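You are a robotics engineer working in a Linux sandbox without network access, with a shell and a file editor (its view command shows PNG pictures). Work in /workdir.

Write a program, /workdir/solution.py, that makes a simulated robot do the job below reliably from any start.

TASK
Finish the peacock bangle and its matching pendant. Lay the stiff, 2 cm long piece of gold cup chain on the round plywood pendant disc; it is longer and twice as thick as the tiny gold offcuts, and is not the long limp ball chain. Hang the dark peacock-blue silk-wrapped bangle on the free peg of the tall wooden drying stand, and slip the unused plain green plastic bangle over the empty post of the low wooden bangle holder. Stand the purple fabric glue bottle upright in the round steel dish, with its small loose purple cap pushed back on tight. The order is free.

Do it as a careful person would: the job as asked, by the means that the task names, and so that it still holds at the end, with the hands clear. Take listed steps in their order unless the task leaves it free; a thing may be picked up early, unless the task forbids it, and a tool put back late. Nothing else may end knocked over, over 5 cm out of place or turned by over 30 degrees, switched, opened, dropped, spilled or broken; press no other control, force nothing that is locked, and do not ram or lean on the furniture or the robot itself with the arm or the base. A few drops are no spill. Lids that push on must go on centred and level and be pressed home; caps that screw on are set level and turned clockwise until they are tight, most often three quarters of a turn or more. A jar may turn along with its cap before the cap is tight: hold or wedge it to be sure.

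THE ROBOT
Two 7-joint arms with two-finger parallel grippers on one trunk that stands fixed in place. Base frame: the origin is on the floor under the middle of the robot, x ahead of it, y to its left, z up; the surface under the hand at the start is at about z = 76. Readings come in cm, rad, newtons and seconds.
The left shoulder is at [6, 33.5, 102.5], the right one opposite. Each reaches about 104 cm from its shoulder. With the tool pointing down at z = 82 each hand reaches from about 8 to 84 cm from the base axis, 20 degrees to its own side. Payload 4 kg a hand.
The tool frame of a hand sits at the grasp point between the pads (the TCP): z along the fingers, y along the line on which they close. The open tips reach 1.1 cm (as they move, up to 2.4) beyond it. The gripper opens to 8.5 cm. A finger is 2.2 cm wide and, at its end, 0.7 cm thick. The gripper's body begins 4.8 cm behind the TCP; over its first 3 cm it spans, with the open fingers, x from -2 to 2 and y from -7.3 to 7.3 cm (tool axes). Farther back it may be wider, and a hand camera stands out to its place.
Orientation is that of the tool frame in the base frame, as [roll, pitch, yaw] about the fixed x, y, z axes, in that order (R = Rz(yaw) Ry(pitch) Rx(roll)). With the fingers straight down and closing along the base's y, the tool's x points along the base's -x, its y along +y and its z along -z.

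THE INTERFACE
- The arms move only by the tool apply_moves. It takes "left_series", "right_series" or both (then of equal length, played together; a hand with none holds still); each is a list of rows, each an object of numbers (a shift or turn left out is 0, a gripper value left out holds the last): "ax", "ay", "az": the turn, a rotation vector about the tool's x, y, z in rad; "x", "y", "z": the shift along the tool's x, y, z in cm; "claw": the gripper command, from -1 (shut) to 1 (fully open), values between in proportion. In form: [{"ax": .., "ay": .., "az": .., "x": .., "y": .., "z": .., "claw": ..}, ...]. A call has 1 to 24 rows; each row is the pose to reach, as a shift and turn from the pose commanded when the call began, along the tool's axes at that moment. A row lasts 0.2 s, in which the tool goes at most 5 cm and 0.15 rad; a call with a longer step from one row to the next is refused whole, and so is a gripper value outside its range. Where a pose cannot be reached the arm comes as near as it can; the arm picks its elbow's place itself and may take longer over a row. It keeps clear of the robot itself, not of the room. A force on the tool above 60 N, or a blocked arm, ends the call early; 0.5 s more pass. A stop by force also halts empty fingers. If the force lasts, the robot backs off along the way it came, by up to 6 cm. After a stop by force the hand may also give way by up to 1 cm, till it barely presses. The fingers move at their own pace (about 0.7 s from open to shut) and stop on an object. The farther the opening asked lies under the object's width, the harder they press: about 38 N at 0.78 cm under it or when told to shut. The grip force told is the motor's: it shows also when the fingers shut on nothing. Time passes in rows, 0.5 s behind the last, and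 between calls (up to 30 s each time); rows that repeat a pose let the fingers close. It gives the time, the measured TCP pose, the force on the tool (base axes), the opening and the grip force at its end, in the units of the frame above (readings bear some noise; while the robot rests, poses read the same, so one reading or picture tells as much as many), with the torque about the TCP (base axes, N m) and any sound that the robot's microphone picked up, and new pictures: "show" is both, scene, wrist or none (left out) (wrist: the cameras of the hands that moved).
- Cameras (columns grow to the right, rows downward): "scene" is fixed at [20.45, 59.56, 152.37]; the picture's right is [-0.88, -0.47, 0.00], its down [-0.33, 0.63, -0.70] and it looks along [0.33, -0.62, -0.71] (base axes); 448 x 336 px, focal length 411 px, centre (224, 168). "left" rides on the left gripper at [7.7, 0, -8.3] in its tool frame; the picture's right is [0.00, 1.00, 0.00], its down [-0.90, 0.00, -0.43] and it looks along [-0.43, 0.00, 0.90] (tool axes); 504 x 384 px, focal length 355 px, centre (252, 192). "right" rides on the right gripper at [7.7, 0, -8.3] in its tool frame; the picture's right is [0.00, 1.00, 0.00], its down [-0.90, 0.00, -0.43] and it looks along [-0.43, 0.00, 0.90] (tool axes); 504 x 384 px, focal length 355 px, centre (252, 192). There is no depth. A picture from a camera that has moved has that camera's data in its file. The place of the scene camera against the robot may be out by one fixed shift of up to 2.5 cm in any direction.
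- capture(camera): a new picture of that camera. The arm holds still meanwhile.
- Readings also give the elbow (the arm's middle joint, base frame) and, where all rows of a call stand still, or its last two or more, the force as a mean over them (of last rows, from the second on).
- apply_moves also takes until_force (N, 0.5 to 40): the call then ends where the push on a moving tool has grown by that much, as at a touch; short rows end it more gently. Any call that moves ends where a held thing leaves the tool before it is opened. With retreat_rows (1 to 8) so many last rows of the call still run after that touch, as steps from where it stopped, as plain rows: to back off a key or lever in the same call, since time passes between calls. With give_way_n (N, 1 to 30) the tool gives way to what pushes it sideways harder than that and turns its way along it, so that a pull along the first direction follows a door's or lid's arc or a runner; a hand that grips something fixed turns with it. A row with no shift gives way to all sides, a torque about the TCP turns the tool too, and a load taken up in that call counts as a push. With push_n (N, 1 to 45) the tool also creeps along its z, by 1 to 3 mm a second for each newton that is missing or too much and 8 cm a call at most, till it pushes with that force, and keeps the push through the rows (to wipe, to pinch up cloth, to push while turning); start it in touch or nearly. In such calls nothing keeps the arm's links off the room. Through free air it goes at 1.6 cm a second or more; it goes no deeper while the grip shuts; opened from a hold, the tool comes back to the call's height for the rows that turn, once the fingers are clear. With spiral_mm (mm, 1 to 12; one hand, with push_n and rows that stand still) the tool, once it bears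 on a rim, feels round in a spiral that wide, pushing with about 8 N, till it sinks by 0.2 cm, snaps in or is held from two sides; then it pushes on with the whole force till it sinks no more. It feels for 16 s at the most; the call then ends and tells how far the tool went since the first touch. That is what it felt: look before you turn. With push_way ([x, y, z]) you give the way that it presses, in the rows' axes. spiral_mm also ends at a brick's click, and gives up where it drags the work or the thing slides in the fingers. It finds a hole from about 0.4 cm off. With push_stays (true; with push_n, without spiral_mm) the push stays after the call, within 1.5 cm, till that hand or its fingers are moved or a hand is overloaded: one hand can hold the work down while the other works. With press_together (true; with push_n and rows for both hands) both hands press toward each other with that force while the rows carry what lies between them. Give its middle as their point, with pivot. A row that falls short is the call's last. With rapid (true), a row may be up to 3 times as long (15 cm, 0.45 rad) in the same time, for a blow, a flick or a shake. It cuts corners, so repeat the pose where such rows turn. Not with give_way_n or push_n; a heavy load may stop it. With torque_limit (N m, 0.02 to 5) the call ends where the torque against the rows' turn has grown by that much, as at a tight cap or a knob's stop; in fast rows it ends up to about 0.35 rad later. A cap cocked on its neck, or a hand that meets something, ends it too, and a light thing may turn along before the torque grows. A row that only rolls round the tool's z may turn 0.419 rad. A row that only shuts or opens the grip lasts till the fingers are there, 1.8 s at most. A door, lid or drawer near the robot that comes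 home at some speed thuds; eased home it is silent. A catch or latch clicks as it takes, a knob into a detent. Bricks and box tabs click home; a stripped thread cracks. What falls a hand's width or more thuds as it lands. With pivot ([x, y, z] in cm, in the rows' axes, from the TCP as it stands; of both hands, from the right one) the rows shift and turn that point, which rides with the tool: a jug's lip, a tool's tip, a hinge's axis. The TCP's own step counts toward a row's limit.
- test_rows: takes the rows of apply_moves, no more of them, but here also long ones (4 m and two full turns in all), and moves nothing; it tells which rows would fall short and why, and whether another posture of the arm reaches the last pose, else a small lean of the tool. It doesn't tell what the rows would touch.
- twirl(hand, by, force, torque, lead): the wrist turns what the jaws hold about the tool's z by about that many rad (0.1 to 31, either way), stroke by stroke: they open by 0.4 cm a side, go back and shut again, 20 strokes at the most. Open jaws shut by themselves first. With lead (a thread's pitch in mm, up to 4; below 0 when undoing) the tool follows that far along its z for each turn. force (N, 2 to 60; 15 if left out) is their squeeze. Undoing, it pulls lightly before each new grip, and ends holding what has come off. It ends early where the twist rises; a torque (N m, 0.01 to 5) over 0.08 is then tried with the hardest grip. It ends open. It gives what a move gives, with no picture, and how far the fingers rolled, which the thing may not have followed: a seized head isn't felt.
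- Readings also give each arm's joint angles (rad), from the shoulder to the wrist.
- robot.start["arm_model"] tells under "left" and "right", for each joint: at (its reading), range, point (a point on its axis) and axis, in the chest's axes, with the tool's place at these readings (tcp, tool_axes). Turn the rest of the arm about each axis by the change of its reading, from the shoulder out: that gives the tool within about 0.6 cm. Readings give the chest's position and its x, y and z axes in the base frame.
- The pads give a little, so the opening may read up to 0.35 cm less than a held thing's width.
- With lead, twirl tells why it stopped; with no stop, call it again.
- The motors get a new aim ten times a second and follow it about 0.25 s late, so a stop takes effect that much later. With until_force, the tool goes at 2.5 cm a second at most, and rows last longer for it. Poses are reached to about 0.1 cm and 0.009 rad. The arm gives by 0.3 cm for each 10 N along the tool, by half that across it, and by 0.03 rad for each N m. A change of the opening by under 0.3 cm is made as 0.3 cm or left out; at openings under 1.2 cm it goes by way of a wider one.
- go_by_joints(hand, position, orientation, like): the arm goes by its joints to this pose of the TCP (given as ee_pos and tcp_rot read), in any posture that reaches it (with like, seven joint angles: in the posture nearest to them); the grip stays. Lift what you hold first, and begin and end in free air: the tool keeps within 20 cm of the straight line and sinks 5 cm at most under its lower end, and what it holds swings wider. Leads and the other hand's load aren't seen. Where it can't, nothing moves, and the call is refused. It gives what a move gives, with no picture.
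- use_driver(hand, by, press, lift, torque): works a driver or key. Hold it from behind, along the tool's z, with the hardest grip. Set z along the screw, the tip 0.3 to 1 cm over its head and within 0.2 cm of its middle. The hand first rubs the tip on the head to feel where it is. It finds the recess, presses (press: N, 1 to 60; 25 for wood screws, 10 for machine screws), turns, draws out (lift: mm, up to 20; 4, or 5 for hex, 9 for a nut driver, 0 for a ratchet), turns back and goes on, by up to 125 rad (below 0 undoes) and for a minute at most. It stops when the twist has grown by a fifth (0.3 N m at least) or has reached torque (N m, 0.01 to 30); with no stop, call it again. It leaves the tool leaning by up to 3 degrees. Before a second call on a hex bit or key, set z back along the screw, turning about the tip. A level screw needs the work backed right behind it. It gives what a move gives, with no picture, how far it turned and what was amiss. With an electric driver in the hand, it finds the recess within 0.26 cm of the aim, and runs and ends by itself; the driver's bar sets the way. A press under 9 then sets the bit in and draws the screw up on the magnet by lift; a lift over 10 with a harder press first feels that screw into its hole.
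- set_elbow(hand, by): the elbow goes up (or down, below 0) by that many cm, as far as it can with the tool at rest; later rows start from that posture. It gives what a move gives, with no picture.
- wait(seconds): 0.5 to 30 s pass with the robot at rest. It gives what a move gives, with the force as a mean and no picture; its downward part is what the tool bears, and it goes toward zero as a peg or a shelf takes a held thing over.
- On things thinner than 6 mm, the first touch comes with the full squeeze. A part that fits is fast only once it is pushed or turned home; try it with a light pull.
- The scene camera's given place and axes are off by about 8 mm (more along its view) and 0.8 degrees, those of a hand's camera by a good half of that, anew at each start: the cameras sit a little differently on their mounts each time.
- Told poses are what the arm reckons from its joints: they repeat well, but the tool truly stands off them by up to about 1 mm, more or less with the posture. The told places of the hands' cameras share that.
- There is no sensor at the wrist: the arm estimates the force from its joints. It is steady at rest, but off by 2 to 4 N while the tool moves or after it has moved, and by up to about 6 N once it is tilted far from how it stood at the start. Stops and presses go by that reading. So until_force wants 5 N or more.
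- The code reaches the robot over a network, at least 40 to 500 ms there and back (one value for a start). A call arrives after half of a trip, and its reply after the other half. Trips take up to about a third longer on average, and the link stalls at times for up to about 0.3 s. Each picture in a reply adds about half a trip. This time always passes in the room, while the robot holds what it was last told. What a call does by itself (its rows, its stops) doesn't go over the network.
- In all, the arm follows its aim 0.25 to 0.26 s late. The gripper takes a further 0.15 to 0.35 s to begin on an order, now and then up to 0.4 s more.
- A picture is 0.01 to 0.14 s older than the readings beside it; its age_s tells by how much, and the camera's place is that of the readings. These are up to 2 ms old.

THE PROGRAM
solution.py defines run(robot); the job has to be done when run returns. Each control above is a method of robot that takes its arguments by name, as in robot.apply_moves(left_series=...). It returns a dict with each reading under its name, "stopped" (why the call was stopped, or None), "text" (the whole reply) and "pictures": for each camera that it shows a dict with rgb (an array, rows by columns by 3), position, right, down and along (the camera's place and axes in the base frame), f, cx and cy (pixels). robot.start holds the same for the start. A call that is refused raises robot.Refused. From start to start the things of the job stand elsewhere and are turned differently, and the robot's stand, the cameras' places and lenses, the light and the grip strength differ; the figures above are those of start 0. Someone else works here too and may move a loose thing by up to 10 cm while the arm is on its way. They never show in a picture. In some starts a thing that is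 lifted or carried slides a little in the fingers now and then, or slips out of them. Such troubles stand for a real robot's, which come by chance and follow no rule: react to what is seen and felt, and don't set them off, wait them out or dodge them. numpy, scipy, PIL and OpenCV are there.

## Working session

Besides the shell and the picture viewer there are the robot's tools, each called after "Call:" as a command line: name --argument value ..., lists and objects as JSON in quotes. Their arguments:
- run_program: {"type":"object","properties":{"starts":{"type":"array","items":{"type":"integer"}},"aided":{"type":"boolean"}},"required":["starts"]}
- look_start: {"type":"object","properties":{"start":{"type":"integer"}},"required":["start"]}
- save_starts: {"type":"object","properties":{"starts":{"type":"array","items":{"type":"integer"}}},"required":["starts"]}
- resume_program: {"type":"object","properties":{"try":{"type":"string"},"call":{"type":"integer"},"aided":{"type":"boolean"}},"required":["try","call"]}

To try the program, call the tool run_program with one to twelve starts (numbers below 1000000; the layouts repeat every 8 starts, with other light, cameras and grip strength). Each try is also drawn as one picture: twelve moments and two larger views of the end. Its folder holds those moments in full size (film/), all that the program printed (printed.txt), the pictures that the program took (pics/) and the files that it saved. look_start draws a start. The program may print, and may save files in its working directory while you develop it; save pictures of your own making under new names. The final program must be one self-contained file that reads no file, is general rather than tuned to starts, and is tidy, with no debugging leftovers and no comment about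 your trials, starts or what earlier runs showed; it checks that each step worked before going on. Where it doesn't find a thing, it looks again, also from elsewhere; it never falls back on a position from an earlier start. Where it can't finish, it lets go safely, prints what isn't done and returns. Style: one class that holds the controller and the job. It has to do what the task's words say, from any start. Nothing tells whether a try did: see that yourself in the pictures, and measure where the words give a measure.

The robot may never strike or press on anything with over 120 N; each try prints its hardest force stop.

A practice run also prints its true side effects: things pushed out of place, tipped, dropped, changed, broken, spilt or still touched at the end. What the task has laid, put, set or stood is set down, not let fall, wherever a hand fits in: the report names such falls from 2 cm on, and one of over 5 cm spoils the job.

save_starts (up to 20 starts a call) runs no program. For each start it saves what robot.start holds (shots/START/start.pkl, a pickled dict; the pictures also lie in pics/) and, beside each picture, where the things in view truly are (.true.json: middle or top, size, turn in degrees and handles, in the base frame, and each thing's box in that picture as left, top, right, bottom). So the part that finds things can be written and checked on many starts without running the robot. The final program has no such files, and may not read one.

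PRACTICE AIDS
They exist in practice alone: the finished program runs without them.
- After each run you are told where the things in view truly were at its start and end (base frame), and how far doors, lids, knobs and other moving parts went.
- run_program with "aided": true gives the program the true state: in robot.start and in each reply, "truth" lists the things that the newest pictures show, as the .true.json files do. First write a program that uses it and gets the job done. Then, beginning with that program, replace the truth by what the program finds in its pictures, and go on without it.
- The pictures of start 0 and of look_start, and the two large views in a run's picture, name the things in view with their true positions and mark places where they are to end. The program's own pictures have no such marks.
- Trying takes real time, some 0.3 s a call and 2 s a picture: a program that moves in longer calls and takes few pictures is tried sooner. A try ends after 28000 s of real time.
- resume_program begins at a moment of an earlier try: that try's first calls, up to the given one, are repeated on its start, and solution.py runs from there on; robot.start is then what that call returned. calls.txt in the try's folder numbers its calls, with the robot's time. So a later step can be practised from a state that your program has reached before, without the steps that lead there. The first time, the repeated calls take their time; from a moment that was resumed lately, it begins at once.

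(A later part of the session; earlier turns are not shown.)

```bash
cd /workdir; cat src/4_plan.py src/5_move.py
```

```text
    # -------------------------------------------------------------------------------- planning

    def posture(self, hand, tool):
        """The arm for a tool pose with its elbow at the highest, and how near its limits it is."""
        arm = self.arms[hand]
        wrist = tool[:3, 3] - arm.hand * tool[:3, 2]
        span = wrist - arm.shoulder
        stretch = np.linalg.norm(span)
        length = np.clip(stretch, 15, arm.upper + arm.fore - 0.01)
        lift = corner_angle(arm.upper, length, arm.fore)
        bend = np.pi - corner_angle(arm.upper, arm.fore, length)
        azimuth, pitch = np.arctan2(span[1], span[0]), np.arccos(span[2] / stretch) - lift
        upper_arm = turn(UP * azimuth) @ turn(LEFT * pitch)
        rest = (upper_arm @ turn(LEFT * bend)).T @ tool[:3, :3] * [-1, -1, 1]
        fifth = wrapped(2 * np.arctan2(rest[1, 2], rest[0, 2])) / 2
        sixth = np.arctan2(rest[0, 2] * np.cos(fifth) + rest[1, 2] * np.sin(fifth), rest[2, 2])
        twist = np.arctan2(rest[1, 0] - rest[0, 1], rest[0, 0] + rest[1, 1])
        seventh = wrapped(twist - fifth)
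        nearness = ramp(np.array([stretch, stretch, abs(sixth), max(abs(twist), abs(seventh))]),
                        np.array([68, 31, 1.7, 2.4]), np.array([72.9, 26, 1.98, 2.9]))
        strain = 2 * nearness @ nearness + 0.06 * twist ** 2 + 0.3 * abs(np.sin(fifth) * sixth)
        side = SIDE[hand]                                    # the right arm is a mirror image
        return Record(joints=[-side * azimuth, pitch, 0, bend, side * fifth, sixth, side * seventh],
                      twist=twist, azimuth=azimuth, span=span, stretch=stretch, wrist=wrist,
                      elbow=arm.shoulder + arm.upper * upper_arm[:, 2],
                      strain=strain if nearness.max() < 1 else np.inf)

    def obstacles(self, but=None, arm=None):
        """Points on all that lies on the table, and on an arm if one is named."""
        clouds = [carried(pose, THINGS[name].points)
                  for name, pose in self.places.items() if name != but]
        if arm:
            clouds.append(skin(self.arm_parts(arm, 2), 2.5))
            if self.is_laden(arm):
                clouds.append(carried(self.known()[self.held.name], THINGS[self.held.name].points))
        return np.concatenate([self.clutter] + clouds)

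    def crowding(self, hand, tool, boxes, points, extra=0.0, laden=False):
        """The cost of how near hand, arm and load come to obstacles; TOUCH or more if they hit."""
        room = boxes.room + extra
        local = (points - tool[:3, 3]) @ tool[:3, :3]
        bulk = boxes.half + (boxes.radius + room)[:, None]
        local = local[((local > (boxes.middle - bulk).min(axis=0))
                       & (local < (boxes.middle + bulk).max(axis=0))).all(axis=1)]
        beyond = np.maximum(abs(local[:, None] - boxes.middle) - boxes.half, 0)
        gaps = np.sqrt((beyond ** 2).sum(axis=2).min(axis=0, initial=1e4))
        heights = tool[2, 3] + boxes.middle @ tool[2, :3] - boxes.half @ abs(tool[2, :3])
        finger_tips = boxes.room < 1                         # these may go down to the table
        gaps = np.minimum(gaps, np.where(finger_tips, 100, heights - self.table)) - boxes.radius
        posture = self.posture(hand, tool)
        high = points[points[:, 2] > min(posture.wrist[2], posture.elbow[2]) - 10]
        links = [from_segment(high, posture.elbow, end).min(initial=100) - LINK_RADIUS
                 for end in (posture.wrist, self.arms[hand].shoulder)]
        load = from_thing(points, self.held.name, tool @ self.held.grip) if laden else []
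        gaps = np.append(gaps, links + [np.min(load, initial=100)])
        room = np.append(boxes.room, [3, 3, 0.9])
        short = np.clip(1 - gaps / (room + extra), 0, 1)
        return 2 * short @ short + np.where(room < 1, TOUCH / 5, TOUCH) @ (gaps < 0.05)

    def cheapest(self, hand, options, trouble):
        """The best of some (cost, tool pose) options, counting strain and a further trouble."""
        best = Record(cost=TOUCH, tool=None)
        rated = [(cost + self.posture(hand, tool).strain, tool) for cost, tool in options]
        for cost, tool in sorted(rated, key=itemgetter(0)):
            if cost >= best.cost:
                break
            cost += trouble(tool)
            if cost < best.cost:
                best = Record(cost=cost, tool=tool)
        return best

    def grasps(self, name, angle, flipped):
        """Tool poses all round a thing's axis that put the pads on it."""
        pose, rule = self.places[name], HANDLING[name]
        axes = pose[:3, :3]
        if name in BANGLES and axes[2, 2] < 0:
            axes = axes * [1, -1, -1]
        if name != 'chain':
            axes = axes @ turn(UP * np.arctan2(axes[2, 1], axes[2, 0] + 1e-9))
        underside = carried(pose, THINGS[name].corners)[:, 2].min()
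        for spin in np.arange(24) * np.pi / 12:
            tool = axes @ leaning(spin, angle * DEGREE, flipped)
            askew = abs(np.sin(spin)) if name == 'chain' else 0     # the grip turns it into line
            if tool[2, 2] > -0.1 or abs(tool[2, 1]) > 0.27 or askew > 0.6:
                continue
            corner = carried(pose, rule.contact * UP) - rule.sink * UP
            corner[2] = max(corner[2], underside + rule.floor + abs(tool[2, 1]) * rule.opening / 2)
            to_tip = PAD_HALF_WIDTH * np.clip(1.5 * tool[2, 0], -1, 1) * tool[:, 0]
            place = corner + to_tip - tip_reach(rule.width) * tool[:, 2]
            place[2] += PAD_HALF_WIDTH * abs(tool[2, 0]) - to_tip[2]
            cost = 10 * askew ** 2 + 10 * abs(tool[2, 1])
            if name == 'green' and len(self.threads):        # these are tipped off under the hand
                side = self.threads.mean(axis=0) - pose[:3, 3]
                cost += 3 * (np.linalg.norm(side[:2]) + side @ axes @ turn(UP * spin)[:, 0])
            yield cost, frame(tool, place)

    def grip_of(self, name, tool):
        """A thing's pose in a tool that closes on it: drawn between the pads and square to them."""
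        pose = np.linalg.inv(tool) @ self.places[name]
        axis = pose[:3, 2] * [1, 0, 1] / np.hypot(pose[0, 2], pose[2, 2])
        if name in BANGLES and axis[2] > 0:
            axis = -axis
        return frame(np.column_stack([np.cross(LEFT, axis), LEFT, axis]), pose[:3, 3] * [1, 0, 1])

    def goal(self, name):
        """Where a thing is to end, its axis there, its way in and the stations on that way."""
        pose, run_up = self.places[DESTINATIONS[name]], HANDLING[name].run_up
        if name == 'peacock':
            hanging = PEG_TIP + 4 * AHEAD - (BANGLE_BORE - PEG_RADIUS - 0.2) * UP
            return Record(place=carried(pose, hanging), axis=-pose[:3, 0], way=pose[:3, 0],
                          stations=[2 * UP - run_up * pose[:3, 0], 2 * UP])
        place = {'bottle': DISH_FLOOR * UP, 'cap': CAP_SEAT * UP, 'green': POST_FOOT + 0.6 * UP,
                 'chain': DISC_TOP * UP}[name]
        return Record(place=carried(pose, place), axis=pose[:3, 2], way=-pose[:3, 2],
                      stations=[run_up * pose[:3, 2], pose[:3, 2]])

    def free_spots(self, name, upright=False):
        """Goals on the bare table that both hands reach; what lies there points towards them."""
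        points = self.obstacles(but=name)[:, :2]
        spots = block(np.arange(48, 72, 2), np.arange(-14, 15, 2), [self.table])
        room = np.array([np.linalg.norm(points - spot[:2], axis=1).min() for spot in spots])
        room = np.minimum(room, 0.6 * (spots[:, 0] - self.table_edge))
        spot = spots[np.argmax(np.minimum(room, 10) - 0.1 * np.hypot(*(spots[:, :2] - [58, 0]).T))]
        rest, lift = (UPRIGHT, 0) if upright else THINGS[name].rests[0]
        headings = (0,) if rest is UPRIGHT else (180, 110, -110)
        return [Record(place=spot + lift * UP - axis * [1, 1, 0] * THINGS[name].middle[2],
                       axis=axis, way=-UP, stations=[CARRY_HEIGHT * UP, UP])
                for axis in (turn(UP * heading * DEGREE) @ rest[:, 2] for heading in headings)]

    def settled(self, name):
        """The pose to which a thing sinks and rights itself when it is let go at its goal."""
        goal, pose = self.goal(name), self.places[name]
        axis = goal.axis * np.sign(goal.axis @ pose[:3, 2])
        return frame(turn(swing(pose[:3, 2], axis)) @ pose[:3, :3], [*pose[:2, 3], goal.place[2]])

    def at_goal(self, name):
        known = self.known()
        if name not in known or DESTINATIONS[name] not in known:
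            return False
        goal, pose = self.goal(name), known[name]
        offset, alike = pose[:3, 3] - goal.place, pose[:3, 2] @ goal.axis
        errors = (np.linalg.norm(np.cross(offset, goal.way)), -offset @ goal.way, offset @ goal.way,
                  np.arccos(np.clip(abs(alike) if name in BANGLES else alike, -1, 1)) / DEGREE)
        return all(np.less(errors, HANDLING[name].limits))

    def best_placing(self, name, hand, grip, goal, points, like=None):
        """The tool pose that puts a held thing at a goal, turned about its axis as suits best.

        The fingers close level, except on a bangle that is hung: it rides on the lower pad, and
        the hand keeps to the side of the stand that it comes from.
        """
        boxes, options = hand_boxes(HANDLING[name].opening), []
        points = np.concatenate([points, self.arms[OTHER[hand]].parked])
        hung, back = abs(goal.way[2]) < 0.5, self.known()[name][:3, 3] - goal.place
        for nod, spin in itertools.product(HANDLING[name].nods, np.arange(24) * np.pi / 12):
            axes = turn(swing(UP, goal.axis)) @ turn(UP * spin) @ turn(LEFT * nod * DEGREE)
            tool = frame(axes, goal.place) @ np.linalg.inv(grip)
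            awkward = (np.hypot(*tool[:2, 1]) + ramp(tool[:3, 2] @ back, 0, 30) if hung
                       else abs(tool[2, 1]))
            change = 0 if like is None else 2 * min(apart(like, tool)[1], 0.6)
            options.append((abs(nod) / 40 + 4 * awkward + change, tool))

        def trouble(tool):
            stations = [shifted(tool, by) for by in goal.stations] + [drawn_back(tool, STAND_OFF)]
            return (self.crowding(hand, tool, boxes, points)
                    + max(self.crowding(hand, pose, boxes, points)
                          + self.posture(hand, pose).strain / 2 for pose in stations))

        return self.cheapest(hand, options, trouble)

    def plan(self, name, goal):
        """The hand and the grasp with which a thing is best taken to a goal, or None."""
        rule, plans = HANDLING[name], []
        everything, others = self.obstacles(), self.obstacles(but=name)
        wide, shut = hand_boxes(rule.opening), hand_boxes(rule.width)
        for hand, (rank, angle), flipped in itertools.product(
                HANDS, enumerate(rule.angles), (False, True)):
            def trouble(tool):
                hover = drawn_back(tool, STAND_OFF)
                return (max(self.crowding(hand, tool, wide, everything),
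                            self.crowding(hand, tool, shut, others),
                            self.crowding(hand, drawn_back(tool, 3), wide, everything),
                            self.crowding(hand, hover, wide, everything))
                        + self.posture(hand, hover).strain / 2)

            doubts = [(cost + self.doubt(hand, tool), tool)
                      for cost, tool in self.grasps(name, angle, flipped)]
            grasp = self.cheapest(hand, doubts, trouble)
            if grasp.tool is not None:
                grip = self.grip_of(name, grasp.tool)
                placing = self.best_placing(name, hand, grip, goal, others)
                plans.append(Record(hand=hand, grasp=grasp.tool,
                                    cost=grasp.cost + placing.cost + 0.3 * rank ** 1.5))
        best = min(plans, key=lambda plan: plan.cost, default=None)
        return best if best and best.cost < TOUCH else None

    def doubt(self, hand, tool):
        """A cost for a pose much like one that has failed."""
        return 2 * sum(other == hand and np.less(apart(failed, tool), (10, 0.4)).all()
                       for other, failed in self.failed)

    def vantage(self, hand, target, distance, wishes):
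        """A tool pose whose camera has a clear sight of a point, near one of some directions."""
        points, boxes, options = self.obstacles(arm=OTHER[hand]), hand_boxes(FULL_OPENING), []
        for heading, slope, farther, flipped in itertools.product(
                np.arange(24) * np.pi / 12, (20, 35, 50, 70, 90), (1, 1.3, 1.7), (False, True)):
            sight = leaning(heading, (90 - slope) * DEGREE)[:, 2]
            axes = leaning(heading, (90 - slope + (-20 if flipped else 20)) * DEGREE, flipped)
            eye = target - distance * farther * sight
            options.append((6 * (1 - max(np.dot(wishes, sight))) + 2 * farther + 0.3 * flipped,
                            frame(axes, eye - axes @ CAMERA_PLACE)))
        beside = points[np.linalg.norm(points - target, axis=1) > 7]

        def trouble(tool):
            gap = from_segment(beside, carried(tool, CAMERA_PLACE), target).min(initial=100)
            return (self.crowding(hand, tool, boxes, points, 2) + 4 * ramp(gap, 3, 1)
                    + self.doubt(hand, tool))

        return self.cheapest(hand, options, trouble).tool

    # ---------------------------------------------------------------------------------- moving

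    def series(self, hand, poses):
        """Poses as a hand's rows from where it is; a turn goes on smoothly past half a circle."""
        from_tool, rows, last = np.linalg.inv(self.tool(hand)), [], np.zeros(3)
        for step in from_tool @ np.array(poses):
            vector = turn_vector(step[:3, :3])
            if np.linalg.norm(vector - last) > np.pi:
                vector *= 1 - 2 * np.pi / np.linalg.norm(vector)
            last = vector
            rows.append(dict(zip(('x', 'y', 'z', 'ax', 'ay', 'az'),
                                 map(float, [*step[:3, 3], *vector]))))
        return {hand + '_series': rows}

    def follow(self, hand, stations, stride=3.5, **options):
        """Move straight from station to station. Returns why it stopped, or None."""
        poses = along([self.tool(hand)] + stations, stride)
        for first in range(0, len(poses), 21):
            batch = poses[first:first + 21]
            if first and not options:
                self.raise_elbow(hand)
            lead = between(self.tool(hand), batch[0], 4.5)
            if len(lead) > 2:
                raise Setback('the arm did not follow')
            batch = lead + batch[1:] + batch[-1:] * (2 if first + 21 >= len(poses) else 0)
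            reply = self.call('apply_moves', **self.series(hand, batch), **options)
            if self.is_laden(hand) and not self.feels_held():
                raise Setback('it slipped out of the fingers')
            if reply['stopped']:
                return reply['stopped']
        return None

    def move(self, hand, stations, **options):
        """Move where nothing is to be touched, and make sure of arriving."""
        stopped = self.follow(hand, stations, **options)
        if stopped:
            raise Setback(f'the {hand} hand was stopped: {stopped}')
        distance, angle = apart(self.tool(hand), stations[-1])
        if distance > 1 or angle > 0.08:
            raise Setback(f'the {hand} hand fell short')

    def feel(self, hand, tool, force=5, stride=0.3):
        """Go towards a pose until something is touched. Returns how far short of it that was."""
        self.follow(hand, [tool], stride, until_force=force)
        return apart(self.tool(hand), tool)[0]

    def set_opening(self, hand, *openings):
        rows = [{'claw': float(2 * opening / FULL_OPENING - 1)} for opening in openings]
        self.call('apply_moves', **{hand + '_series': rows})

    def within_reach(self, hand, tool, most=71.5):
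        posture = self.posture(hand, tool)
        scale = np.clip(posture.stretch, 26, most) / posture.stretch
        return shifted(tool, (scale - 1) * posture.span)

    def crossing(self, hand, goal, level):
        """Poses at one height from over the tool to over a goal, rolling as the wrist allows."""
        ends = self.tool(hand), goal
        here, there = (self.posture(hand, pose) for pose in ends)
        swings = np.array([swing(-UP, pose[:3, 2]) for pose in ends])
        spins = [np.arctan2(*(turn(-vector) @ pose[:3, 0])[1::-1])
                 for vector, pose in zip(swings, ends)]
        joints = self.state[hand + '_joint angles']
        roll = there.azimuth - here.azimuth - there.twist + SIDE[hand] * (joints[4] + joints[6])
        roll += wrapped(spins[1] - spins[0] - roll)
        shift, lean = goal[:3, 3] - ends[0][:3, 3], swings[1] - swings[0]
        count = int(max(np.hypot(*shift[:2]) / 3, (abs(roll) + np.linalg.norm(lean)) / 0.115)) + 2
        most = max(71.5, here.stretch, there.stretch)
        return [self.within_reach(hand, frame(
            turn(swings[0] + share * lean) @ leaning(spins[0] + share * roll, 0),
            [*(ends[0][:2, 3] + share * shift[:2]), level]), most)
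            for share in np.linspace(0, 1, count)]

    def lowered(self, hand, across, bends, boxes, points):
        """A crossing bent sideways, and taken down until the load just clears what lies there."""
        side = np.cross(UP, across[-1][:3, 3] - across[0][:3, 3])
        poses = []
        for phase, high in zip(np.linspace(0, np.pi, len(across)), across):
            pose = shifted(high, side * (np.sin([phase, 2 * phase]) @ bends))
            pose[2, 3] += self.table + CARRY_HEIGHT - self.load(pose)[:, 2].min()
            for rise in (0.5, 0.5, 1, 1, 1.5, 1.5, 2, 2, 2, 2, 3, 3):
                if self.crowding(hand, pose, boxes, points, 1.2, laden=True) < 0.2:
                    break
                pose[2, 3] = min(pose[2, 3] + rise, high[2, 3])
            poses.append(pose)
        for pose, level in zip(poses, maximum_filter1d([pose[2, 3] for pose in poses], 3)):
            pose[2, 3] = level
        return poses

    def risk(self, hand, route, goal, boxes, points):
        """The cost of a route: how near it comes to things, and how far its load could fall."""
        start, laden, across = self.tool(hand), self.is_laden(hand), route[:1] + along(route)
        upright = between(start, route[0])[1:] + between(route[-1], goal)[:-1]
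        extra = 1.2 if laden else 2                          # a load is moved more slowly
        cost = max(self.crowding(hand, pose, boxes, points, extra, laden) for pose in across)
        cost += TOUCH * any(self.crowding(hand, pose, boxes, points, 0, laden) >= TOUCH
                            for pose in upright)
        cost += 3 * any(np.isinf(self.posture(hand, pose).strain) for pose in across)
        if laden:
            corners = np.array([self.load(pose) for pose in along([start, *route, goal], 1)])
            middles, fall = corners.mean(axis=1), corners[1:, :, 2].min(axis=1) - self.table
            harm = 0.1 + ramp(fall, 3.5, 5) + 3 * ramp(middles[1:, 0] - self.table_edge, 3, 0)
            cost += 0.04 * harm @ np.linalg.norm(np.diff(middles, axis=0), axis=1)
        return cost

    def routes(self, hand, goal):
        """Free routes from over the tool to over a goal, the best first.

        An empty hand crosses at one height. A load is kept just over the table wherever it can be.
        """
        points, boxes = self.obstacles(arm=OTHER[hand]), hand_boxes(self.opening(hand))

        def rated(route, more=0.0):
            return more + self.risk(hand, route, goal, boxes, points), route

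        level = []
        for rise in range(0, 31, 3):
            height = max(self.tool(hand)[2, 3], goal[2, 3]) + rise
            level.append(rated(self.crossing(hand, goal, height), 0.02 * rise))
            if level[-1][0] < 0.1:
                break
        routes = [min(level, key=itemgetter(0))]
        if self.is_laden(hand):
            routes += [rated(self.lowered(hand, routes[0][1], bends, boxes, points))
                       for bends in itertools.product(np.arange(-3, 4) * 0.12, (0, -0.1, 0.1))]
        return [route for cost, route in sorted(routes, key=itemgetter(0)) if cost < TOUCH]

    def can_follow(self, hand, poses):
        samples = [poses[i] for i in sorted({*np.linspace(0, len(poses) - 1, 24).astype(int)})]
        return 'fall short' not in self.call('test_rows', **self.series(hand, samples))['text']

    def travel(self, hand, goal):
        """Take the tool to a pose by a free route, or high up by the joints if the arm cannot."""
        self.raise_elbow(hand)
        routes = self.routes(hand, goal)
        if not routes:
            raise Setback(f'the {hand} hand has no free way')
        route = next((route for route in routes if self.can_follow(hand, route + [goal])), None)
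        if route and self.is_laden(hand) and self.held.name == 'bottle':
            self.carry_bottle(hand, route)
        elif route:
            self.move(hand, route, stride=2 if self.is_laden(hand) else 3.5)
        else:
            level = max(self.table + 36, *(route[0][2, 3] for route in routes))
            first, *_, last = self.crossing(hand, goal, level)
            self.follow(hand, [first])
            self.go_by_joints(hand, last)
        self.raise_elbow(hand)
        if apart(self.tool(hand), goal)[0] > 0.3:
            self.move(hand, [goal])

    def carry_bottle(self, hand, route):
        """Follow a route in short legs, as the bottle would sweep the table if it slid unseen."""
        def match():
            return self.fit('bottle', self.known()['bottle'], [self.capture(hand)], FIXED).match

        poses, now = along([self.tool(hand)] + route, 2), match()
        for first in range(0, len(poses), 3):
            self.raise_elbow(hand)
            self.move(hand, poses[first:first + 3], stride=2.5)
            before, now = now, match()
            if now < before - 0.15:
                self.watch(UP)
                self.measure_grip(self.eyes('bottle'))
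                raise Setback('it has slid in the fingers')

    def go_by_joints(self, hand, tool):
        """Go to a pose through free air, and end in the posture that the plans assume."""
        self.call('go_by_joints', hand=hand, position=tool[:3, 3].tolist(),
                  orientation=Rotation.from_matrix(tool[:3, :3]).as_euler('xyz').tolist(),
                  like=[float(angle) for angle in self.posture(hand, tool).joints])

    def is_wound(self, hand):
        """Whether shoulder or wrist have swung far from the posture that the plans assume."""
        assumed = self.posture(hand, self.tool(hand)).joints
        return abs(np.subtract(self.state[hand + '_joint angles'], assumed)[:5]).max() > 1.2

    def raise_elbow(self, hand):
        """Bring an elbow that has sagged back to where the plans assume it."""
        sag = self.posture(hand, self.tool(hand)).elbow[2] - self.state[hand + '_elbow'][2]
        if sag > 3:
            self.call('set_elbow', hand=hand, by=float(min(sag, 40)))

    def park(self, hand):
        """Take a hand out to its side, high above the table, and unwind its arm there."""
        pose = frame(leaning(SIDE[hand] * 30 * DEGREE, 20 * DEGREE),
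                     [50, SIDE[hand] * 60, self.table + 36])
        if apart(self.tool(hand), pose)[0] > 2:
            gap = self.tool(OTHER[hand])[:3, 3] - self.tool(hand)[:3, 3]
            if gap[2] > 0 and np.linalg.norm(gap) < 40 and not self.is_laden(OTHER[hand]):
                self.park(OTHER[hand])                       # it hovers over this one
            self.travel(hand, pose)
        if self.is_wound(hand):
            with contextlib.suppress(self.robot.Refused):
                self.go_by_joints(hand, pose)
```

```bash
cd /workdir; cat src/6_job.py
```

```text
    # --------------------------------------------------------------------------------- looking

    def face(self, hand, target, distance, wishes):
        """Point a hand's camera at a target, if it can get there. Returns whether it did."""
        for _ in range(3):
            tool = self.vantage(hand, target, distance, wishes)
            if tool is None:
                break
            with contextlib.suppress(Setback, self.robot.Refused):
                self.travel(hand, tool)
                return True
            self.failed.append((hand, tool))
        return False

    def look_round(self, target, distance, count):
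        """Pictures of a point from above, slanting from several sides, by a free hand."""
        hand = OTHER[self.held.hand] if self.held else min(
            HANDS, key=lambda h: np.linalg.norm(self.arms[h].shoulder - target))
        if not self.held:
            self.park(OTHER[hand])
        self.set_opening(hand, FULL_OPENING)
        ahead = np.arctan2(*(target - self.arms[hand].shoulder)[1::-1])
        return [self.capture(hand) for side in (-1.1, 1.1, np.pi)[:count]
                if self.face(hand, target, distance, [leaning(ahead + side, 25 * DEGREE)[:, 2]])]

    def loose_things(self):
        """The things that are neither in the hand nor put in their place."""
        return [name for name in THINGS if not (self.held and name == self.held.name)
                and not (name in DESTINATIONS and self.is_done(name))]

    def survey(self):
        """Picture the whole table, each time from other places, and find all things on it."""
        first = not self.calibrated
        views = [self.as_view(hand, self.robot.start['pictures'][hand]) for hand in HANDS if first]
        for hand in HANDS:
            self.park(hand)
        for hand in HANDS:
            self.set_opening(hand, FULL_OPENING)
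            for x, y, z, heading, tilt in SURVEY + self.random.uniform(-5, 5, 5) * (not first):
                axes = leaning(SIDE[hand] * heading * DEGREE, tilt * DEGREE)
                eye = [x, SIDE[hand] * y, z + self.table - TABLE_HEIGHT]
                self.travel(hand, self.within_reach(hand, frame(axes, eye - axes @ CAMERA_PLACE)))
                views.append(self.capture(hand))
            self.park(hand)
        if first:
            self.calibrate(views)
            self.calibrated = True
        for name in self.loose_things():
            if name not in self.places or not self.confirm(name, views):
                self.search(name, views)
        self.map_clutter(views)

    def lose(self, name):
        """Note that a thing is no longer where it was believed to be."""
        self.last_seen[name] = carried(self.known()[name], THINGS[name].middle)
        self.places.pop(name, None)
        if self.held and self.held.name == name:
            self.held = None

    def find(self, name):
        """Look for a thing round the place where it was last, and then all over the table."""
        if name not in self.places and name in self.last_seen:
            views = self.look_round(np.append(self.last_seen[name][:2], self.table + 4), 38, 3)
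            others = [other for other in self.loose_things() if other in self.places]
            for missing in [name] + [other for other in others if not self.review(other, views)]:
                self.search(missing, views)
        if name not in self.places and not self.held and self.spare_surveys:
            self.spare_surveys -= 1
            self.survey()
        if name not in self.places:
            raise Setback(f'the {THINGS[name].title} is not to be found')

    def review(self, name, views, visible=0.6):
        """Where views show a thing's place well, refine its pose. False if it has gone."""
        fit = self.fit(name, self.places[name], views, RESTING)
        if fit.visible > visible and fit.match < LEAST_MATCH:
            self.lose(name)
        elif fit.visible > visible:
            self.adopt(name, fit.pose)
        return name in self.places

    def measure_grip(self, views):
        """See how the held thing sits in the fingers."""
        name, tool = self.held.name, self.tool(self.held.hand)
        if not self.feels_held():
            raise Setback('it is not in the fingers')
        if name == 'chain':                                  # the pads hide it
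            return
        squash = np.diag([1, self.squash(), 1, 1])
        for _ in range(4):                                   # a long slide is followed in stages
            pose = tool @ self.held.grip @ squash
            fit = self.plainest_fit(name, pose, views, (SLID, SLID_AND_TURNED), tool[:3, :3])
            if fit.match > 0.3:
                self.held.grip = np.linalg.inv(tool) @ fit.pose @ np.linalg.inv(squash)
            if fit.match <= 0.3 or np.linalg.norm(fit.pose[:3, 3] - pose[:3, 3]) < 0.7:
                break

    # ----------------------------------------------------------------------------------- steps

    def pick(self, name, plan, spot):
        """Take a thing, making sure by eye that it is there, first from afar and then close by."""
        hand, rule = plan.hand, HANDLING[name]
        in_thing = np.linalg.inv(self.places[name]) @ plan.grasp
        self.park(OTHER[hand])
        if self.is_wound(hand):
            self.park(hand)
        self.set_opening(hand, rule.opening)
        self.travel(hand, drawn_back(plan.grasp, STAND_OFF))
        seen_before = self.times_misled(name, self.places[name])
        self.look_at(name, hand, least=0 if seen_before else rule.convincing)
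        grasp = self.places[name] @ in_thing
        self.way_out = hand, [self.tool(hand)]
        self.move(hand, [drawn_back(grasp, 5)])
        if self.feel(hand, grasp, force=10, stride=0.5) > 0.4:
            self.failed.append((hand, plan.grasp))
            raise Setback('the fingers met something')
        self.look_at(name, hand)
        self.move(hand, [self.places[name] @ in_thing])
        if name == 'chain':                                  # it is pinched right on its ground
            self.feel(hand, shifted(self.tool(hand), -UP), stride=0.2)
        gently = name == 'green' and not self.snags          # a jolt may free a snagged thread
        self.set_opening(hand, *(rule.width + CREEP if gently else ()), rule.squeeze)
        self.held = Record(name=name, hand=hand, grip=self.grip_of(name, self.tool(hand)),
                           spot=spot, tries=0)
        del self.places[name]
        if not (self.feels_held() and rule.reads[0] < self.opening(hand) < rule.reads[1]):
            self.failed.append((hand, plan.grasp))
            self.release()
            self.lose(name)
            raise Setback('the fingers did not close on it')
        self.way_out = None

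    def lift(self):
        """Raise the held thing a little; the green bangle must leave behind what lay across it."""
        name, hand = self.held.name, self.held.hand
        raised = self.within_reach(hand, shifted(self.tool(hand), CARRY_HEIGHT * UP), 72.9)
        if name == 'green' and len(self.threads):
            self.shed_threads()
        self.move(hand, [raised], stride=1.5)
        if name == 'green' and self.snags < 3:
            views = [self.capture(hand)]
            self.measure_grip(views)
            if len(self.threads_on(self.known()[name], views, 0.2, (0.4, 0.2, 0, -0.2, -0.35))):
                self.snags += 1
                self.set_down()
                raise Setback('a thread hangs on it')

    def shed_threads(self):
        """Tip the bangle just over its place, so that threads on it slide off and stay there."""
        hand, spot = self.held.hand, self.threads.mean(axis=0)
        level, points = self.tool(hand), self.obstacles()
        in_tool = carried(np.linalg.inv(level), spot)
        boxes, stations = hand_boxes(self.opening(hand)), []
        for angle in np.linspace(0, 84 * DEGREE - np.arccos(-level[2, 2]), 6):
            axes = level[:3, :3] @ turn(LEFT * np.copysign(angle, level[2, 0]))
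            poses = [frame(axes, spot + rise * UP - axes @ in_tool)
                     for rise in np.arange(0.5, 8, 0.5)]
            costs = [0.2 * i + self.crowding(hand, pose, boxes, points, laden=True)
                     for i, pose in enumerate(poses)]
            if min(costs) >= TOUCH:
                break
            stations.append(poses[np.argmin(costs)])
        self.follow(hand, stations, stride=0.7)
        self.call('wait', seconds=2)
        self.move(hand, stations[:0:-1] + [shifted(level, 2 * UP)], stride=1)

    def look_at(self, name, hand, least=0):
        """Make sure with a hand's camera that a thing is still where it was."""
        before, view = self.places[name], self.capture(hand)
        if not self.confirm(name, [view], least=least):
            self.false_leads.append((name, before))
            self.lose(name)
            raise Setback('it is not where it was')
        if name == 'green' and not len(self.threads):
            self.threads = self.threads_on(self.places[name], [view], 0.1)
        middles = [carried(pose, THINGS[name].middle) for pose in (before, self.places[name])]
        if np.linalg.norm(middles[1] - middles[0]) > 1:
            raise Setback('it has moved')

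    def watch(self, run_up):
        """Bring the free hand to where it sees the load and its run-up from the side."""
        name, hand = self.held.name, OTHER[self.held.hand]
        target = carried(self.known()[name], THINGS[name].middle) - 0.4 * run_up
        across = np.cross(self.tool(self.held.hand)[:3, 2] + 0.01 * AHEAD, UP)
        across *= 0.87 / np.linalg.norm(across)
        self.set_opening(hand, FULL_OPENING)
        self.face(hand, target, max(22, 1.1 * THINGS[DESTINATIONS[name]].size),
                  [across - 0.5 * UP, -across - 0.5 * UP])

    def eyes(self, name):
        """Pictures of the held thing; where it takes care, the free hand watches too."""
        hands = HANDS if name in WATCHED else [self.held.hand]
        return [self.capture(hand) for hand in hands]

    def line_up(self, name):
        """Bring the held thing to the start of its run-up. Returns the tool's pose at the goal."""
        hand, destination = self.held.hand, DESTINATIONS[name]
        in_sight, clear_views = False, []
        for _ in range(8):
            self.find(destination)
            goal = self.goal(name)
            tool = self.best_placing(name, hand, self.held.grip, goal, self.obstacles(),
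                                     self.tool(hand) if in_sight else None).tool
            if tool is None or not self.stands(destination):
                self.set_aside()
                raise Setback('it cannot be put in its place like this')
            start = shifted(tool, goal.stations[0])
            distance, angle = apart(self.tool(hand), start)
            if in_sight and distance < 3 and angle < 0.4:
                self.move(hand, [start])
                if distance < HANDLING[name].play and angle < 0.15:
                    return tool
            else:
                self.park(OTHER[hand])
                if name == 'cap':                            # over the bottle the fingers hide it
                    self.travel(hand, shifted(start, STAND_OFF * start[:3, 2] * [-1, -1, 0]))
                    clear_views = [self.capture(hand)]
                    self.move(hand, [start])
                else:
                    self.travel(hand, start)
                if name in WATCHED:
                    self.watch(goal.stations[0])
            views = self.eyes(name)
            self.measure_grip(views)
            in_sight = self.confirm(destination, views + clear_views)
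            if not in_sight:
                self.lose(destination)
        raise Setback('it could not be lined up')

    def bring_in(self, name, tool, goal):
        """Move the held thing along its run-up until it rests."""
        hand = self.held.hand
        near = shifted(tool, goal.stations[-1])
        start = self.tool(hand)
        self.way_out = hand, [start]
        if self.feel(hand, near, force=8, stride=0.5) > 0.4:
            raise Setback('it met something on its way in')
        self.way_out = hand, [near, start]
        beyond = BANGLE_BORE * (self.squash() - 1) if name in BANGLES else 1    # these aren't felt
        self.feel(hand, shifted(tool, -beyond * UP), stride=0.2)

    def press_cap(self):
        """Push the cap down the nozzle bit by bit, keeping it in line, until it has snapped on."""
        hand, way = self.held.hand, self.goal('cap').way
        start, pushed, drift = self.tool(hand)[:3, 3], np.zeros(3), np.zeros(3)
        for _ in range(14):
            step = 0.2 * way - drift + (drift @ way) * way
            self.follow(hand, [shifted(self.tool(hand), step)])
            pushed, drift = pushed + step, self.tool(hand)[:3, 3] - start
            if -way @ self.state[hand + '_ft_force'] > (15 if self.capped else 25):
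                break
        self.follow(hand, [shifted(self.tool(hand), drift - pushed)])       # the wrist unbends
        if not self.capped:
            raise Setback('it did not snap on')

    def release(self):
        """Let go and draw the hand back."""
        name, hand = self.held.name, self.held.hand
        self.places[name] = self.known()[name]
        self.held = None
        self.set_opening(hand, HANDLING[name].opening)
        self.way_out = hand, [self.within_reach(hand, drawn_back(self.tool(hand), STAND_OFF), 72.9)]
        self.move(*self.way_out, stride=2)
        self.way_out = None

    def put(self, name):
        """Put the held thing in its place, let go and see where it has ended."""
        hand, destination = self.held.hand, DESTINATIONS[name]
        self.bring_in(name, self.line_up(name), self.goal(name))
        views = self.eyes(name)
        if not self.review(destination, views, 0.15):
            raise Setback(f'the {THINGS[destination].title} has gone')
        if name != 'cap':                                    # too little of the cap shows now
            self.measure_grip(views)
        if not self.at_goal(name):
            raise Setback('it is not over its place')
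        if name == 'cap':
            self.press_cap()
        self.release()
        self.call('wait', seconds=1)
        views = [self.capture(h) for h in (HANDS if name in WATCHED else [hand])]
        self.places[name] = self.settled(name)
        spreads = (RESTING, LOOSE) if name == 'bottle' else (RESTING,)    # only it can stay aslant
        if name == 'cap':
            self.check_cap(views)
        elif not self.confirm(name, views, spreads):
            self.lose(name)

    def check_cap(self, views):
        """Make sure that the cap sits on the nozzle; from then on it goes with the bottle."""
        self.places.setdefault('cap', frame(UPRIGHT, self.goal('cap').place))
        self.capped = self.review('cap', views, 0.3)
        self.places.pop('cap', None)

    def set_aside(self):
        """Set the held thing down on a free spot of the table."""
        name, hand = self.held.name, self.held.hand
        for spot in filter(None, [self.held.spot] + self.free_spots(name)):
            tool = self.best_placing(name, hand, self.held.grip, spot, self.obstacles()).tool
            if tool is not None:
                self.park(OTHER[hand])
                self.travel(hand, shifted(tool, spot.stations[0]))
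                self.set_down()
                return
        raise Setback('there is no place to set it down')

    def set_down(self):
        """Lower the held thing until it rests, and let go."""
        name, hand = self.held.name, self.held.hand
        underside = self.load(self.tool(hand))[:, 2].min()
        self.feel(hand, shifted(self.tool(hand), (self.table - underside - 0.6) * UP))
        self.release()
        self.lose(name)

    def recover(self):
        """Back off after a setback, and find out whether the load is still in the fingers."""
        self.call('wait', seconds=1)
        if self.held and self.held.name == 'cap' and self.capped:
            self.release()
            self.lose('cap')
        if self.held and not self.feels_held():
            self.lose(self.held.name)
        if self.way_out:
            (hand, stations), self.way_out = self.way_out, None
            self.follow(hand, stations, stride=1.5)

    def is_done(self, name):
        return self.capped if name == 'cap' else name in self.places and self.at_goal(name)

    def stands(self, name):
        return self.places[name][2, 2] > 0.99

    def bottle_hinders(self):
        """Whether the bottle has to be stood on the bare table before it can be capped.

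        Out there a cap that slips from the fingers is easily picked up again.
        """
        way = self.free_spots('bottle', upright=True)[0].place - self.places['bottle'][:3, 3]
        return not self.stands('bottle') or (
            np.linalg.norm(way) > 4 and self.plan('cap', self.goal('cap')) is None)

    def take(self, name, wanted=None):
        """Lift a thing for its place or a wanted spot, or else to lay it where that is possible."""
        for spot in [wanted] + self.free_spots(name):
            plan = self.plan(name, spot or self.goal(name))
            if plan:
                self.pick(name, plan, spot)
                self.lift()
                return
        points = carried(self.places[name], THINGS[name].points)
        self.clutter = np.concatenate([self.clutter, points])
        self.false_leads.append((name, self.places[name]))
        self.lose(name)
        raise Setback(f'no hand can get at the {THINGS[name].title}')

    def advance(self, name):
        """Make the next move on the way of a thing from wherever it is to its place."""
        if not self.held:
            self.find(DESTINATIONS[name])
            self.find(name)
            if self.is_done(name) or DESTINATIONS[name] not in self.places:
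                return
            if name == 'cap' and self.bottle_hinders():
                self.take('bottle', *self.free_spots('bottle', upright=True))
            else:
                self.take(name)
        self.held.tries += 1
        if self.held.spot or self.held.tries > 3:            # it is then taken with a fresh grip
            self.set_aside()
        else:
            self.put(name)

    def inspect(self, name):
        """Look again at a thing that was put earlier."""
        views = self.look_round(carried(self.places[name], THINGS[name].middle), 30, 1)
        if self.review(name, views) and name == 'bottle' and self.capped:
            self.check_cap(views)

    def attempt(self, title, step, *arguments):
        """Run a step, and back off if it meets with a setback. Returns whether it went through."""
        try:
            step(*arguments)
            return True
        except (Setback, self.robot.Refused) as trouble:
            print(f'{title}: {trouble}')
        if step != self.recover:
            self.attempt('backing off', self.recover)
        return False

    def work(self):
        any(self.attempt('survey', self.survey) for _ in range(3))
        for _ in range(3):
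            self.false_leads, self.spare_surveys = [], 2
            for name in DESTINATIONS:
                for _ in range(9):
                    if not self.is_done(name):
                        self.attempt(THINGS[name].title, self.advance, name)
                for step in (self.set_aside, self.set_aside, self.set_down):
                    if self.held:
                        self.attempt('letting go', step)
            for name in filter(self.is_done, EXPOSED):
                self.attempt('inspection', self.inspect, name)
            if all(map(self.is_done, DESTINATIONS)):
                break
        for hand in HANDS:
            any(self.attempt('parking', self.park, hand) for _ in range(2))
        undone = [THINGS[name].title for name in DESTINATIONS if not self.is_done(name)]
        print('Not done: ' + ', '.join(undone) if undone else 'The job is done.')


def run(robot):
    BangleJob(robot).work()
```

```bash
cd /workdir; cp -r src /tmp/src_ctx10; cat tools/lg.sh; cat tools/xv.sh; cat src/dev.py src/resume.py; W=170 tools/lg.sh 057_start66 | tail -70
```

```text
#!/bin/bash
# lg.sh RUN [from [to]] : condensed log ; V=1 shows moves too
f=$(ls -d /workdir/runs/$1*/ | head -1)log.txt
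awk -v a=${2:-0} -v b=${3:-99999} -v V=${V:-0} '$1>=a && $1<=b && (V==1 || $3!="." || /STOP|heard|short/)' $f | sed 's/np.float64//; s/<run_path>.//; s/stopped in row \([0-9]*\) ([a-z]* hand): the force on the tool changed by as much as was asked.*/r\1 touch/; s/  */ /g; s/\[ /[/g; s/ \]/]/g' | cut -c1-${W:-170}
#!/bin/bash
cd /workdir; ./build.sh dev >/dev/null; echo "VARIANT = $2" >> solution.py; cat src/resume.py exp/$1.py >> solution.py


# ------------------------------------------------------------------ development wrapper (not shipped)
import pickle, time, traceback, os


class Dev(BangleJob):
    def __init__(self, robot):
        self.out = open('log.txt', 'w', buffering=1); self.n = 0; self.nfit = 0; self.depth = 0; self.quiet = 0; self.pics = []
        os.makedirs('fits', exist_ok=True)
        super().__init__(robot)

    def note(self, *a):
        print('%3d %5.0f' % (self.n, self.state.get('time_s', 0)), *a, file=self.out)

    def call(self, control, **kw):
        self.n += 1
        try:
            r = super().call(control, **kw)
        except self.robot.Refused as e:
            self.note('REFUSED', control, e); raise
        h = 'left' if 'left_series' in kw else 'right' if 'right_series' in kw else kw.get('hand')
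        txt = [l for l in r['text'].split('\n') if any(k in l for k in ('heard', 'reach', 'short', 'stop', 'block', 'left the', 'slip'))]
        if control == 'test_rows':
            if 'fall short' in r['text']: self.note('TEST', h, r['text'][:330].replace('\n', ' '))
        elif h:
            T = self.tool(h); z = T[:3, 2]; rows = kw.get(h + '_series', [])
            opts = {k: v for k, v in kw.items() if k in ('until_force', 'push_n')}
            self.note('  .' if control == 'apply_moves' else control, h[0], len(rows), opts or '', T[:3, 3].round(2), 'hd%.0f t%.0f%s' % (np.degrees(np.arctan2(z[1], z[0])), np.degrees(np.arccos(-z[2])), 'f' * int(T[2, 0] < -0.02)),
                      'w%.2f g%.1f' % (self.state[h + '_opening'], self.state[h + '_grasp_force']), 'F', np.round(self.state[h + '_ft_force']).astype(int), 'q', np.round(self.state[h + '_joint angles'], 1), 'e%.0f' % self.state[h + '_elbow'][2], 'STOP ' + str(r['stopped']) if r['stopped'] else '', ' | '.join(t for t in txt if 'stop' not in t)[:200])
        elif txt: self.note(control, txt)
        return r

    def as_view(self, hand, picture):
        v = super().as_view(hand, picture); v.n = self.n
        self.pics.append(dict(n=self.n, hand=hand, pic={k: a for k, a in picture.items() if k != 'rgb'}, png=cv2.imencode('.png', picture['rgb'])[1],
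                              state={k: a for k, a in self.state.items() if k not in ('pictures', 'text', 'arm_model', 'truth')}, places=dict(self.places), held=self.held and Record(**vars(self.held))))
        return v

    def search(self, name, views):
        self.quiet += 1; ok = super().search(name, views); self.quiet -= 1
        if ok:
            f = self.fit(name, self.places[name], views, (0,) * 6)
        else: self.note('SEARCH', name, 'not found')
        return ok

    def fit(self, name, pose, views, spread, axes=np.eye(3)):
        f = super().fit(name, pose, views, spread, axes)
        if not self.quiet:
            m = THINGS[name].middle; d = (carried(f.pose, m) - carried(pose, m)) @ axes
            ang = np.degrees(np.arccos(np.clip(f.pose[:3, 2] @ pose[:3, 2] / np.linalg.norm(pose[:3, 2]) / np.linalg.norm(f.pose[:3, 2]), -1, 1)))
            self.note('FIT', name, 'slid' if spread is SLID else 'turned' if spread is SLID_AND_TURNED else '', carried(f.pose, m).round(2), 'ax', f.pose[:3, 2 if THINGS[name].round_when_upright else 0].round(2), 'd', d.round(2), '%.0fdeg m%.2f v%.2f c%.2f' % (ang, f.match, f.visible, f.cluttered))
            if len(views) <= 3:
                for v in views:
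                    im = v.rgb[..., ::-1].copy()
                    for P, col in ((pose, (0, 0, 255)), (f.pose, (0, 255, 255))):
                        c = self.cover(v, [carried(P, p) for _, p in THINGS[name].parts]).astype(np.uint8)
                        cv2.drawContours(im, cv2.findContours(c, cv2.RETR_LIST, cv2.CHAIN_APPROX_NONE)[0], -1, col, 1)
                    cv2.imwrite('fits/%03d_%s_%s.jpg' % (v.n, name, v.hand[0]), im)
        return f

    def calibrate(self, views):
        super().calibrate(views); self.note('CAL table %.2f' % self.table)

    def plan(self, name, goal):
        p = super().plan(name, goal); self.note('PLAN', name, p and (p.hand, round(p.cost, 1))); return p

    def attempt(self, title, step, *a):
        if step == self.recover: return super().attempt(title, step, *a)
        def logged(*b):
            try: step(*b)
            except Exception as e:
                self.note('SETBACK', title, e); raise
        return super().attempt(title, logged, *a)


for _m in ('pick', 'lift', 'put', 'release', 'set_aside', 'survey', 'look_round', 'bring_in', 'inspect', 'shed_threads', 'press_cap'):
    def _wrap(self, *a, _m=_m, **k):
        self.note('==', _m, a[0] if a and isinstance(a[0], str) else ''); return getattr(BangleJob, _m)(self, *a, **k)
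    if hasattr(BangleJob, _m): setattr(Dev, _m, _wrap)


def run(robot):
    np.set_printoptions(precision=2, suppress=True, linewidth=200)
    job = Dev(robot)
    try:
        job.work()
    finally:
        job.note('END cpu %.0f' % time.process_time())
        pickle.dump(dict(pics=job.pics, start=robot.start, world=(job.clutter, job.table, job.mounts, job.gains), edge=job.table_edge), open('dev.pkl', 'wb'))


def revive(robot, run, n):
    """A Dev job with the knowledge that a logged try had at (or just before) its call n."""
    np.set_printoptions(precision=2, suppress=True, linewidth=200)
    import glob
    d = pickle.load(open(glob.glob('/workdir/runs/%s*/dev.pkl' % run)[0], 'rb'))
    now = dict(robot.start)

    class R:
        start = d['start']
        def __getattr__(s, k): return getattr(robot, k)
    j = Dev(R()); j.clutter, j.table, j.mounts, j.gains = d['world']
    p = [p for p in d['pics'] if p['n'] <= n][-1]
    j.state.update(p['state']); j.state.update(now); j.places = dict(p['places']); j.held = p['held']; j.calibrated = True; j.table_edge = d.get('edge', 35); j.n = n
    return j


def finish(j):
    pickle.dump(dict(pics=j.pics, start=j.robot.start, world=(j.clutter, j.table, j.mounts, j.gains), edge=j.table_edge), open('dev.pkl', 'wb'))
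771 1727 FIT dish [96. -11.29 78.07] ax [0. 0. 1.] d [0.02 -0.05 0.] 0deg m0.93 v0.59 c0.05
771 1727 FIT disc [45.5 12.49 76.17] ax [0. 0. 1.] d [0.06 -0.5 0.] 0deg m0.98 v0.81 c0.00
771 1727 SETBACK peacock bangle the peacock bangle is not to be found
772 1731 == look_round 
781 1752 set_elbow r 0 [45.42 -49.04 104.44] hd75 t60 w8.51 g0.1 F [1 0 1] q [2. -0.7 2.8 1.4 -0.6 1.7 2.3] e135 
786 1759 FIT stand [55.62 -24.27 84.77] ax [1. -0.04 0.] d [0.02 0.06 0.] 0deg m0.86 v0.93 c0.06
786 1759 FIT holder [57.04 30.71 80.57] ax [1. 0.01 0.] d [0. 0. 0.] 0deg m0.00 v0.00 c0.00
786 1759 FIT dish [96.49 -10.72 78.07] ax [0. 0. 1.] d [0.48 0.57 0.] 0deg m0.74 v0.27 c0.04
786 1759 FIT disc [45.44 13.08 76.17] ax [0. 0. 1.] d [-0.06 0.59 0.] 0deg m0.84 v0.52 c0.03
786 1759 SEARCH peacock not found
786 1759 == survey 
789 1772 go_by_joints r 0 [50. -59.96 112.01] hd-31 t20 w8.51 g0.1 F [-2 1 2] q [-0.6 0.2 0. 1.4 -0. 1.1 0.] e144 
814 1805 set_elbow l 0 [64.81 23.13 109.42] hd54 t32 w8.51 g0.1 F [0 2 2] q [0.7 0.6 0.5 1.1 0.2 1.3 -1.3] e137 
853 1862 SEARCH peacock not found
853 1862 FIT stand [55.61 -24.31 84.77] ax [1. -0.05 0.] d [-0.01 -0.04 0.] 0deg m0.92 v0.62 c0.02
853 1862 FIT holder [57.07 30.73 80.57] ax [1. 0.01 0.] d [0.03 0.02 0.] 0deg m0.96 v0.79 c0.02
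853 1862 FIT dish [95.98 -11.21 78.07] ax [0. 0. 1.] d [-0.02 0.08 0.] 0deg m0.94 v0.53 c0.04
853 1862 FIT disc [45.45 12.5 76.17] ax [0. 0. 1.] d [-0.05 0.01 0.] 0deg m0.98 v0.96 c0.00
853 1862 SETBACK peacock bangle the peacock bangle is not to be found
854 1866 == look_round 
863 1886 set_elbow r 0 [45.39 -48.98 104.54] hd75 t60 w8.51 g0.2 F [1 0 2] q [2. -0.7 2.9 1.4 -0.6 1.7 2.3] e136 
868 1893 FIT stand [55.68 -24.35 84.77] ax [1. -0.05 0.] d [0.07 -0.04 0.] 0deg m0.86 v0.93 c0.05
868 1893 FIT holder [57.07 30.73 80.57] ax [1. 0.01 0.] d [0. 0. 0.] 0deg m0.00 v0.00 c0.00
868 1893 FIT dish [96.57 -10.46 78.07] ax [0. 0. 1.] d [0.58 0.74 0.] 0deg m0.69 v0.26 c0.06
868 1893 FIT disc [45.46 13.02 76.17] ax [0. 0. 1.] d [0.02 0.52 0.] 0deg m0.82 v0.50 c0.02
868 1893 SEARCH peacock not found
868 1893 SETBACK peacock bangle the peacock bangle is not to be found
869 1895 == look_round 
877 1914 set_elbow r 0 [43.91 -37.74 104.47] hd51 t32 w8.51 g0.2 F [-2 1 0] q [1.4 -0.3 1.8 1.9 -0.3 1. 1.1] e143 
879 1920 set_elbow r 0 [45.44 -49.03 104.34] hd75 t60 w8.51 g0.0 F [0 2 3] q [2. -0.7 2.8 1.4 -0.6 1.7 2.3] e135 
884 1927 FIT stand [55.64 -24.3 84.77] ax [1. -0.06 0.] d [-0.03 0.05 0.] 0deg m0.86 v0.93 c0.06
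884 1927 FIT holder [57.07 30.73 80.57] ax [1. 0.01 0.] d [0. 0. 0.] 0deg m0.00 v0.00 c0.00
884 1927 FIT dish [96.64 -10.51 78.07] ax [0. 0. 1.] d [0.66 0.7 0.] 0deg m0.74 v0.26 c0.04
884 1927 FIT disc [45.47 13.1 76.17] ax [0. 0. 1.] d [0.02 0.6 0.] 0deg m0.78 v0.64 c0.02
884 1927 SEARCH peacock not found
884 1927 SETBACK peacock bangle the peacock bangle is not to be found
885 1930 == look_round 
893 1949 set_elbow r 0 [43.93 -37.82 104.36] hd52 t33 w8.51 g0.0 F [0 0 1] q [1.5 -0.2 2. 1.9 -0.4 1. 1.2] e144 
895 1955 set_elbow r 0 [45.45 -49. 104.49] hd75 t60 w8.51 g0.1 F [1 0 0] q [2. -0.7 2.9 1.4 -0.7 1.7 2.3] e136 
900 1962 FIT stand [55.69 -24.27 84.77] ax [1. -0.06 0.] d [0.04 0.03 0.] 0deg m0.86 v0.93 c0.06
900 1962 FIT holder [57.07 30.73 80.57] ax [1. 0.01 0.] d [0. 0. 0.] 0deg m0.00 v0.00 c0.00
900 1962 FIT dish [96.54 -10.66 78.07] ax [0. 0. 1.] d [0.56 0.55 0.] 0deg m0.75 v0.26 c0.03
900 1962 FIT disc [45.5 13.08 76.17] ax [0. 0. 1.] d [0.03 -0.03 0.] 0deg m0.79 v0.56 c0.04
900 1962 SEARCH peacock not found
900 1962 SETBACK peacock bangle the peacock bangle is not to be found
901 1965 == look_round 
909 1983 set_elbow r 0 [44.01 -37.75 104.46] hd52 t32 w8.51 g0.0 F [-1 1 0] q [1.5 -0.2 2. 1.9 -0.4 1.1 1.2] e144 
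911 1990 set_elbow r 0 [45.44 -49.03 104.41] hd75 t60 w8.51 g0.1 F [0 0 2] q [2. -0.7 2.9 1.4 -0.7 1.7 2.3] e135 
916 1996 FIT stand [55.73 -24.27 84.77] ax [1. -0.06 0.] d [0.05 -0. 0.] 0deg m0.86 v0.93 c0.06
916 1996 FIT holder [57.07 30.73 80.57] ax [1. 0.01 0.] d [0. 0. 0.] 0deg m0.00 v0.00 c0.00
916 1996 FIT dish [96.43 -10.83 78.07] ax [0. 0. 1.] d [0.45 0.38 0.] 0deg m0.74 v0.26 c0.04
916 1996 FIT disc [45.5 13.23 76.17] ax [0. 0. 1.] d [0.03 0.12 0.] 0deg m0.68 v0.56 c0.05
916 1996 SEARCH peacock not found
916 1996 SETBACK peacock bangle the peacock bangle is not to be found
917 1999 == look_round 
925 2018 set_elbow r 0 [43.99 -37.79 104.37] hd52 t33 w8.51 g0.0 F [0 0 0] q [1.5 -0.2 1.9 1.9 -0.4 1. 1.2] e144 
927 2024 set_elbow r 0 [45.48 -48.99 104.43] hd75 t60 w8.51 g0.0 F [1 0 2] q [2. -0.7 2.9 1.4 -0.7 1.7 2.3] e136 
932 2032 FIT stand [55.62 -24.29 84.77] ax [1. -0.04 0.] d [-0.12 -0.02 0.] 0deg m0.86 v0.94 c0.06
932 2032 FIT holder [57.07 30.73 80.57] ax [1. 0.01 0.] d [0. 0. 0.] 0deg m0.00 v0.00 c0.00
932 2032 FIT dish [96.46 -10.83 78.07] ax [0. 0. 1.] d [0.47 0.38 0.] 0deg m0.73 v0.26 c0.04
932 2032 FIT disc [45.5 13.22 76.17] ax [0. 0. 1.] d [0.03 0.11 0.] 0deg m0.58 v0.69 c0.06
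932 2032 SEARCH peacock not found
932 2032 SETBACK peacock bangle the peacock bangle is not to be found
933 2034 == inspect bottle
933 2034 == look_round 
935 2035 TEST right right hand would fall short: row 16, 17, 18, 19, 20, 21 (row 16: joint 1 at its end (1 is at the shoulder); short by 0.9 cm and 0.035 rad; another pos
937 2045 go_by_joints r 0 [80.75 -7.24 111.98] hd-15 t60 w8.51 g0.0 F [-3 2 2] q [0.6 0.7 0. 1. 1. 0.8 -1.4] e134 
939 2047 FIT bottle [96.26 -11.39 84.02] ax [0. 0. 1.] d [0.08 -0.03 0.] 0deg m0.96 v0.48 c0.01
939 2047 FIT cap [96.34 -11.39 90.32] ax [0. 0. 1.] d [0.17 -0.02 0.] 0deg m0.82 v0.55 c0.02
942 2055 END cpu 435
```

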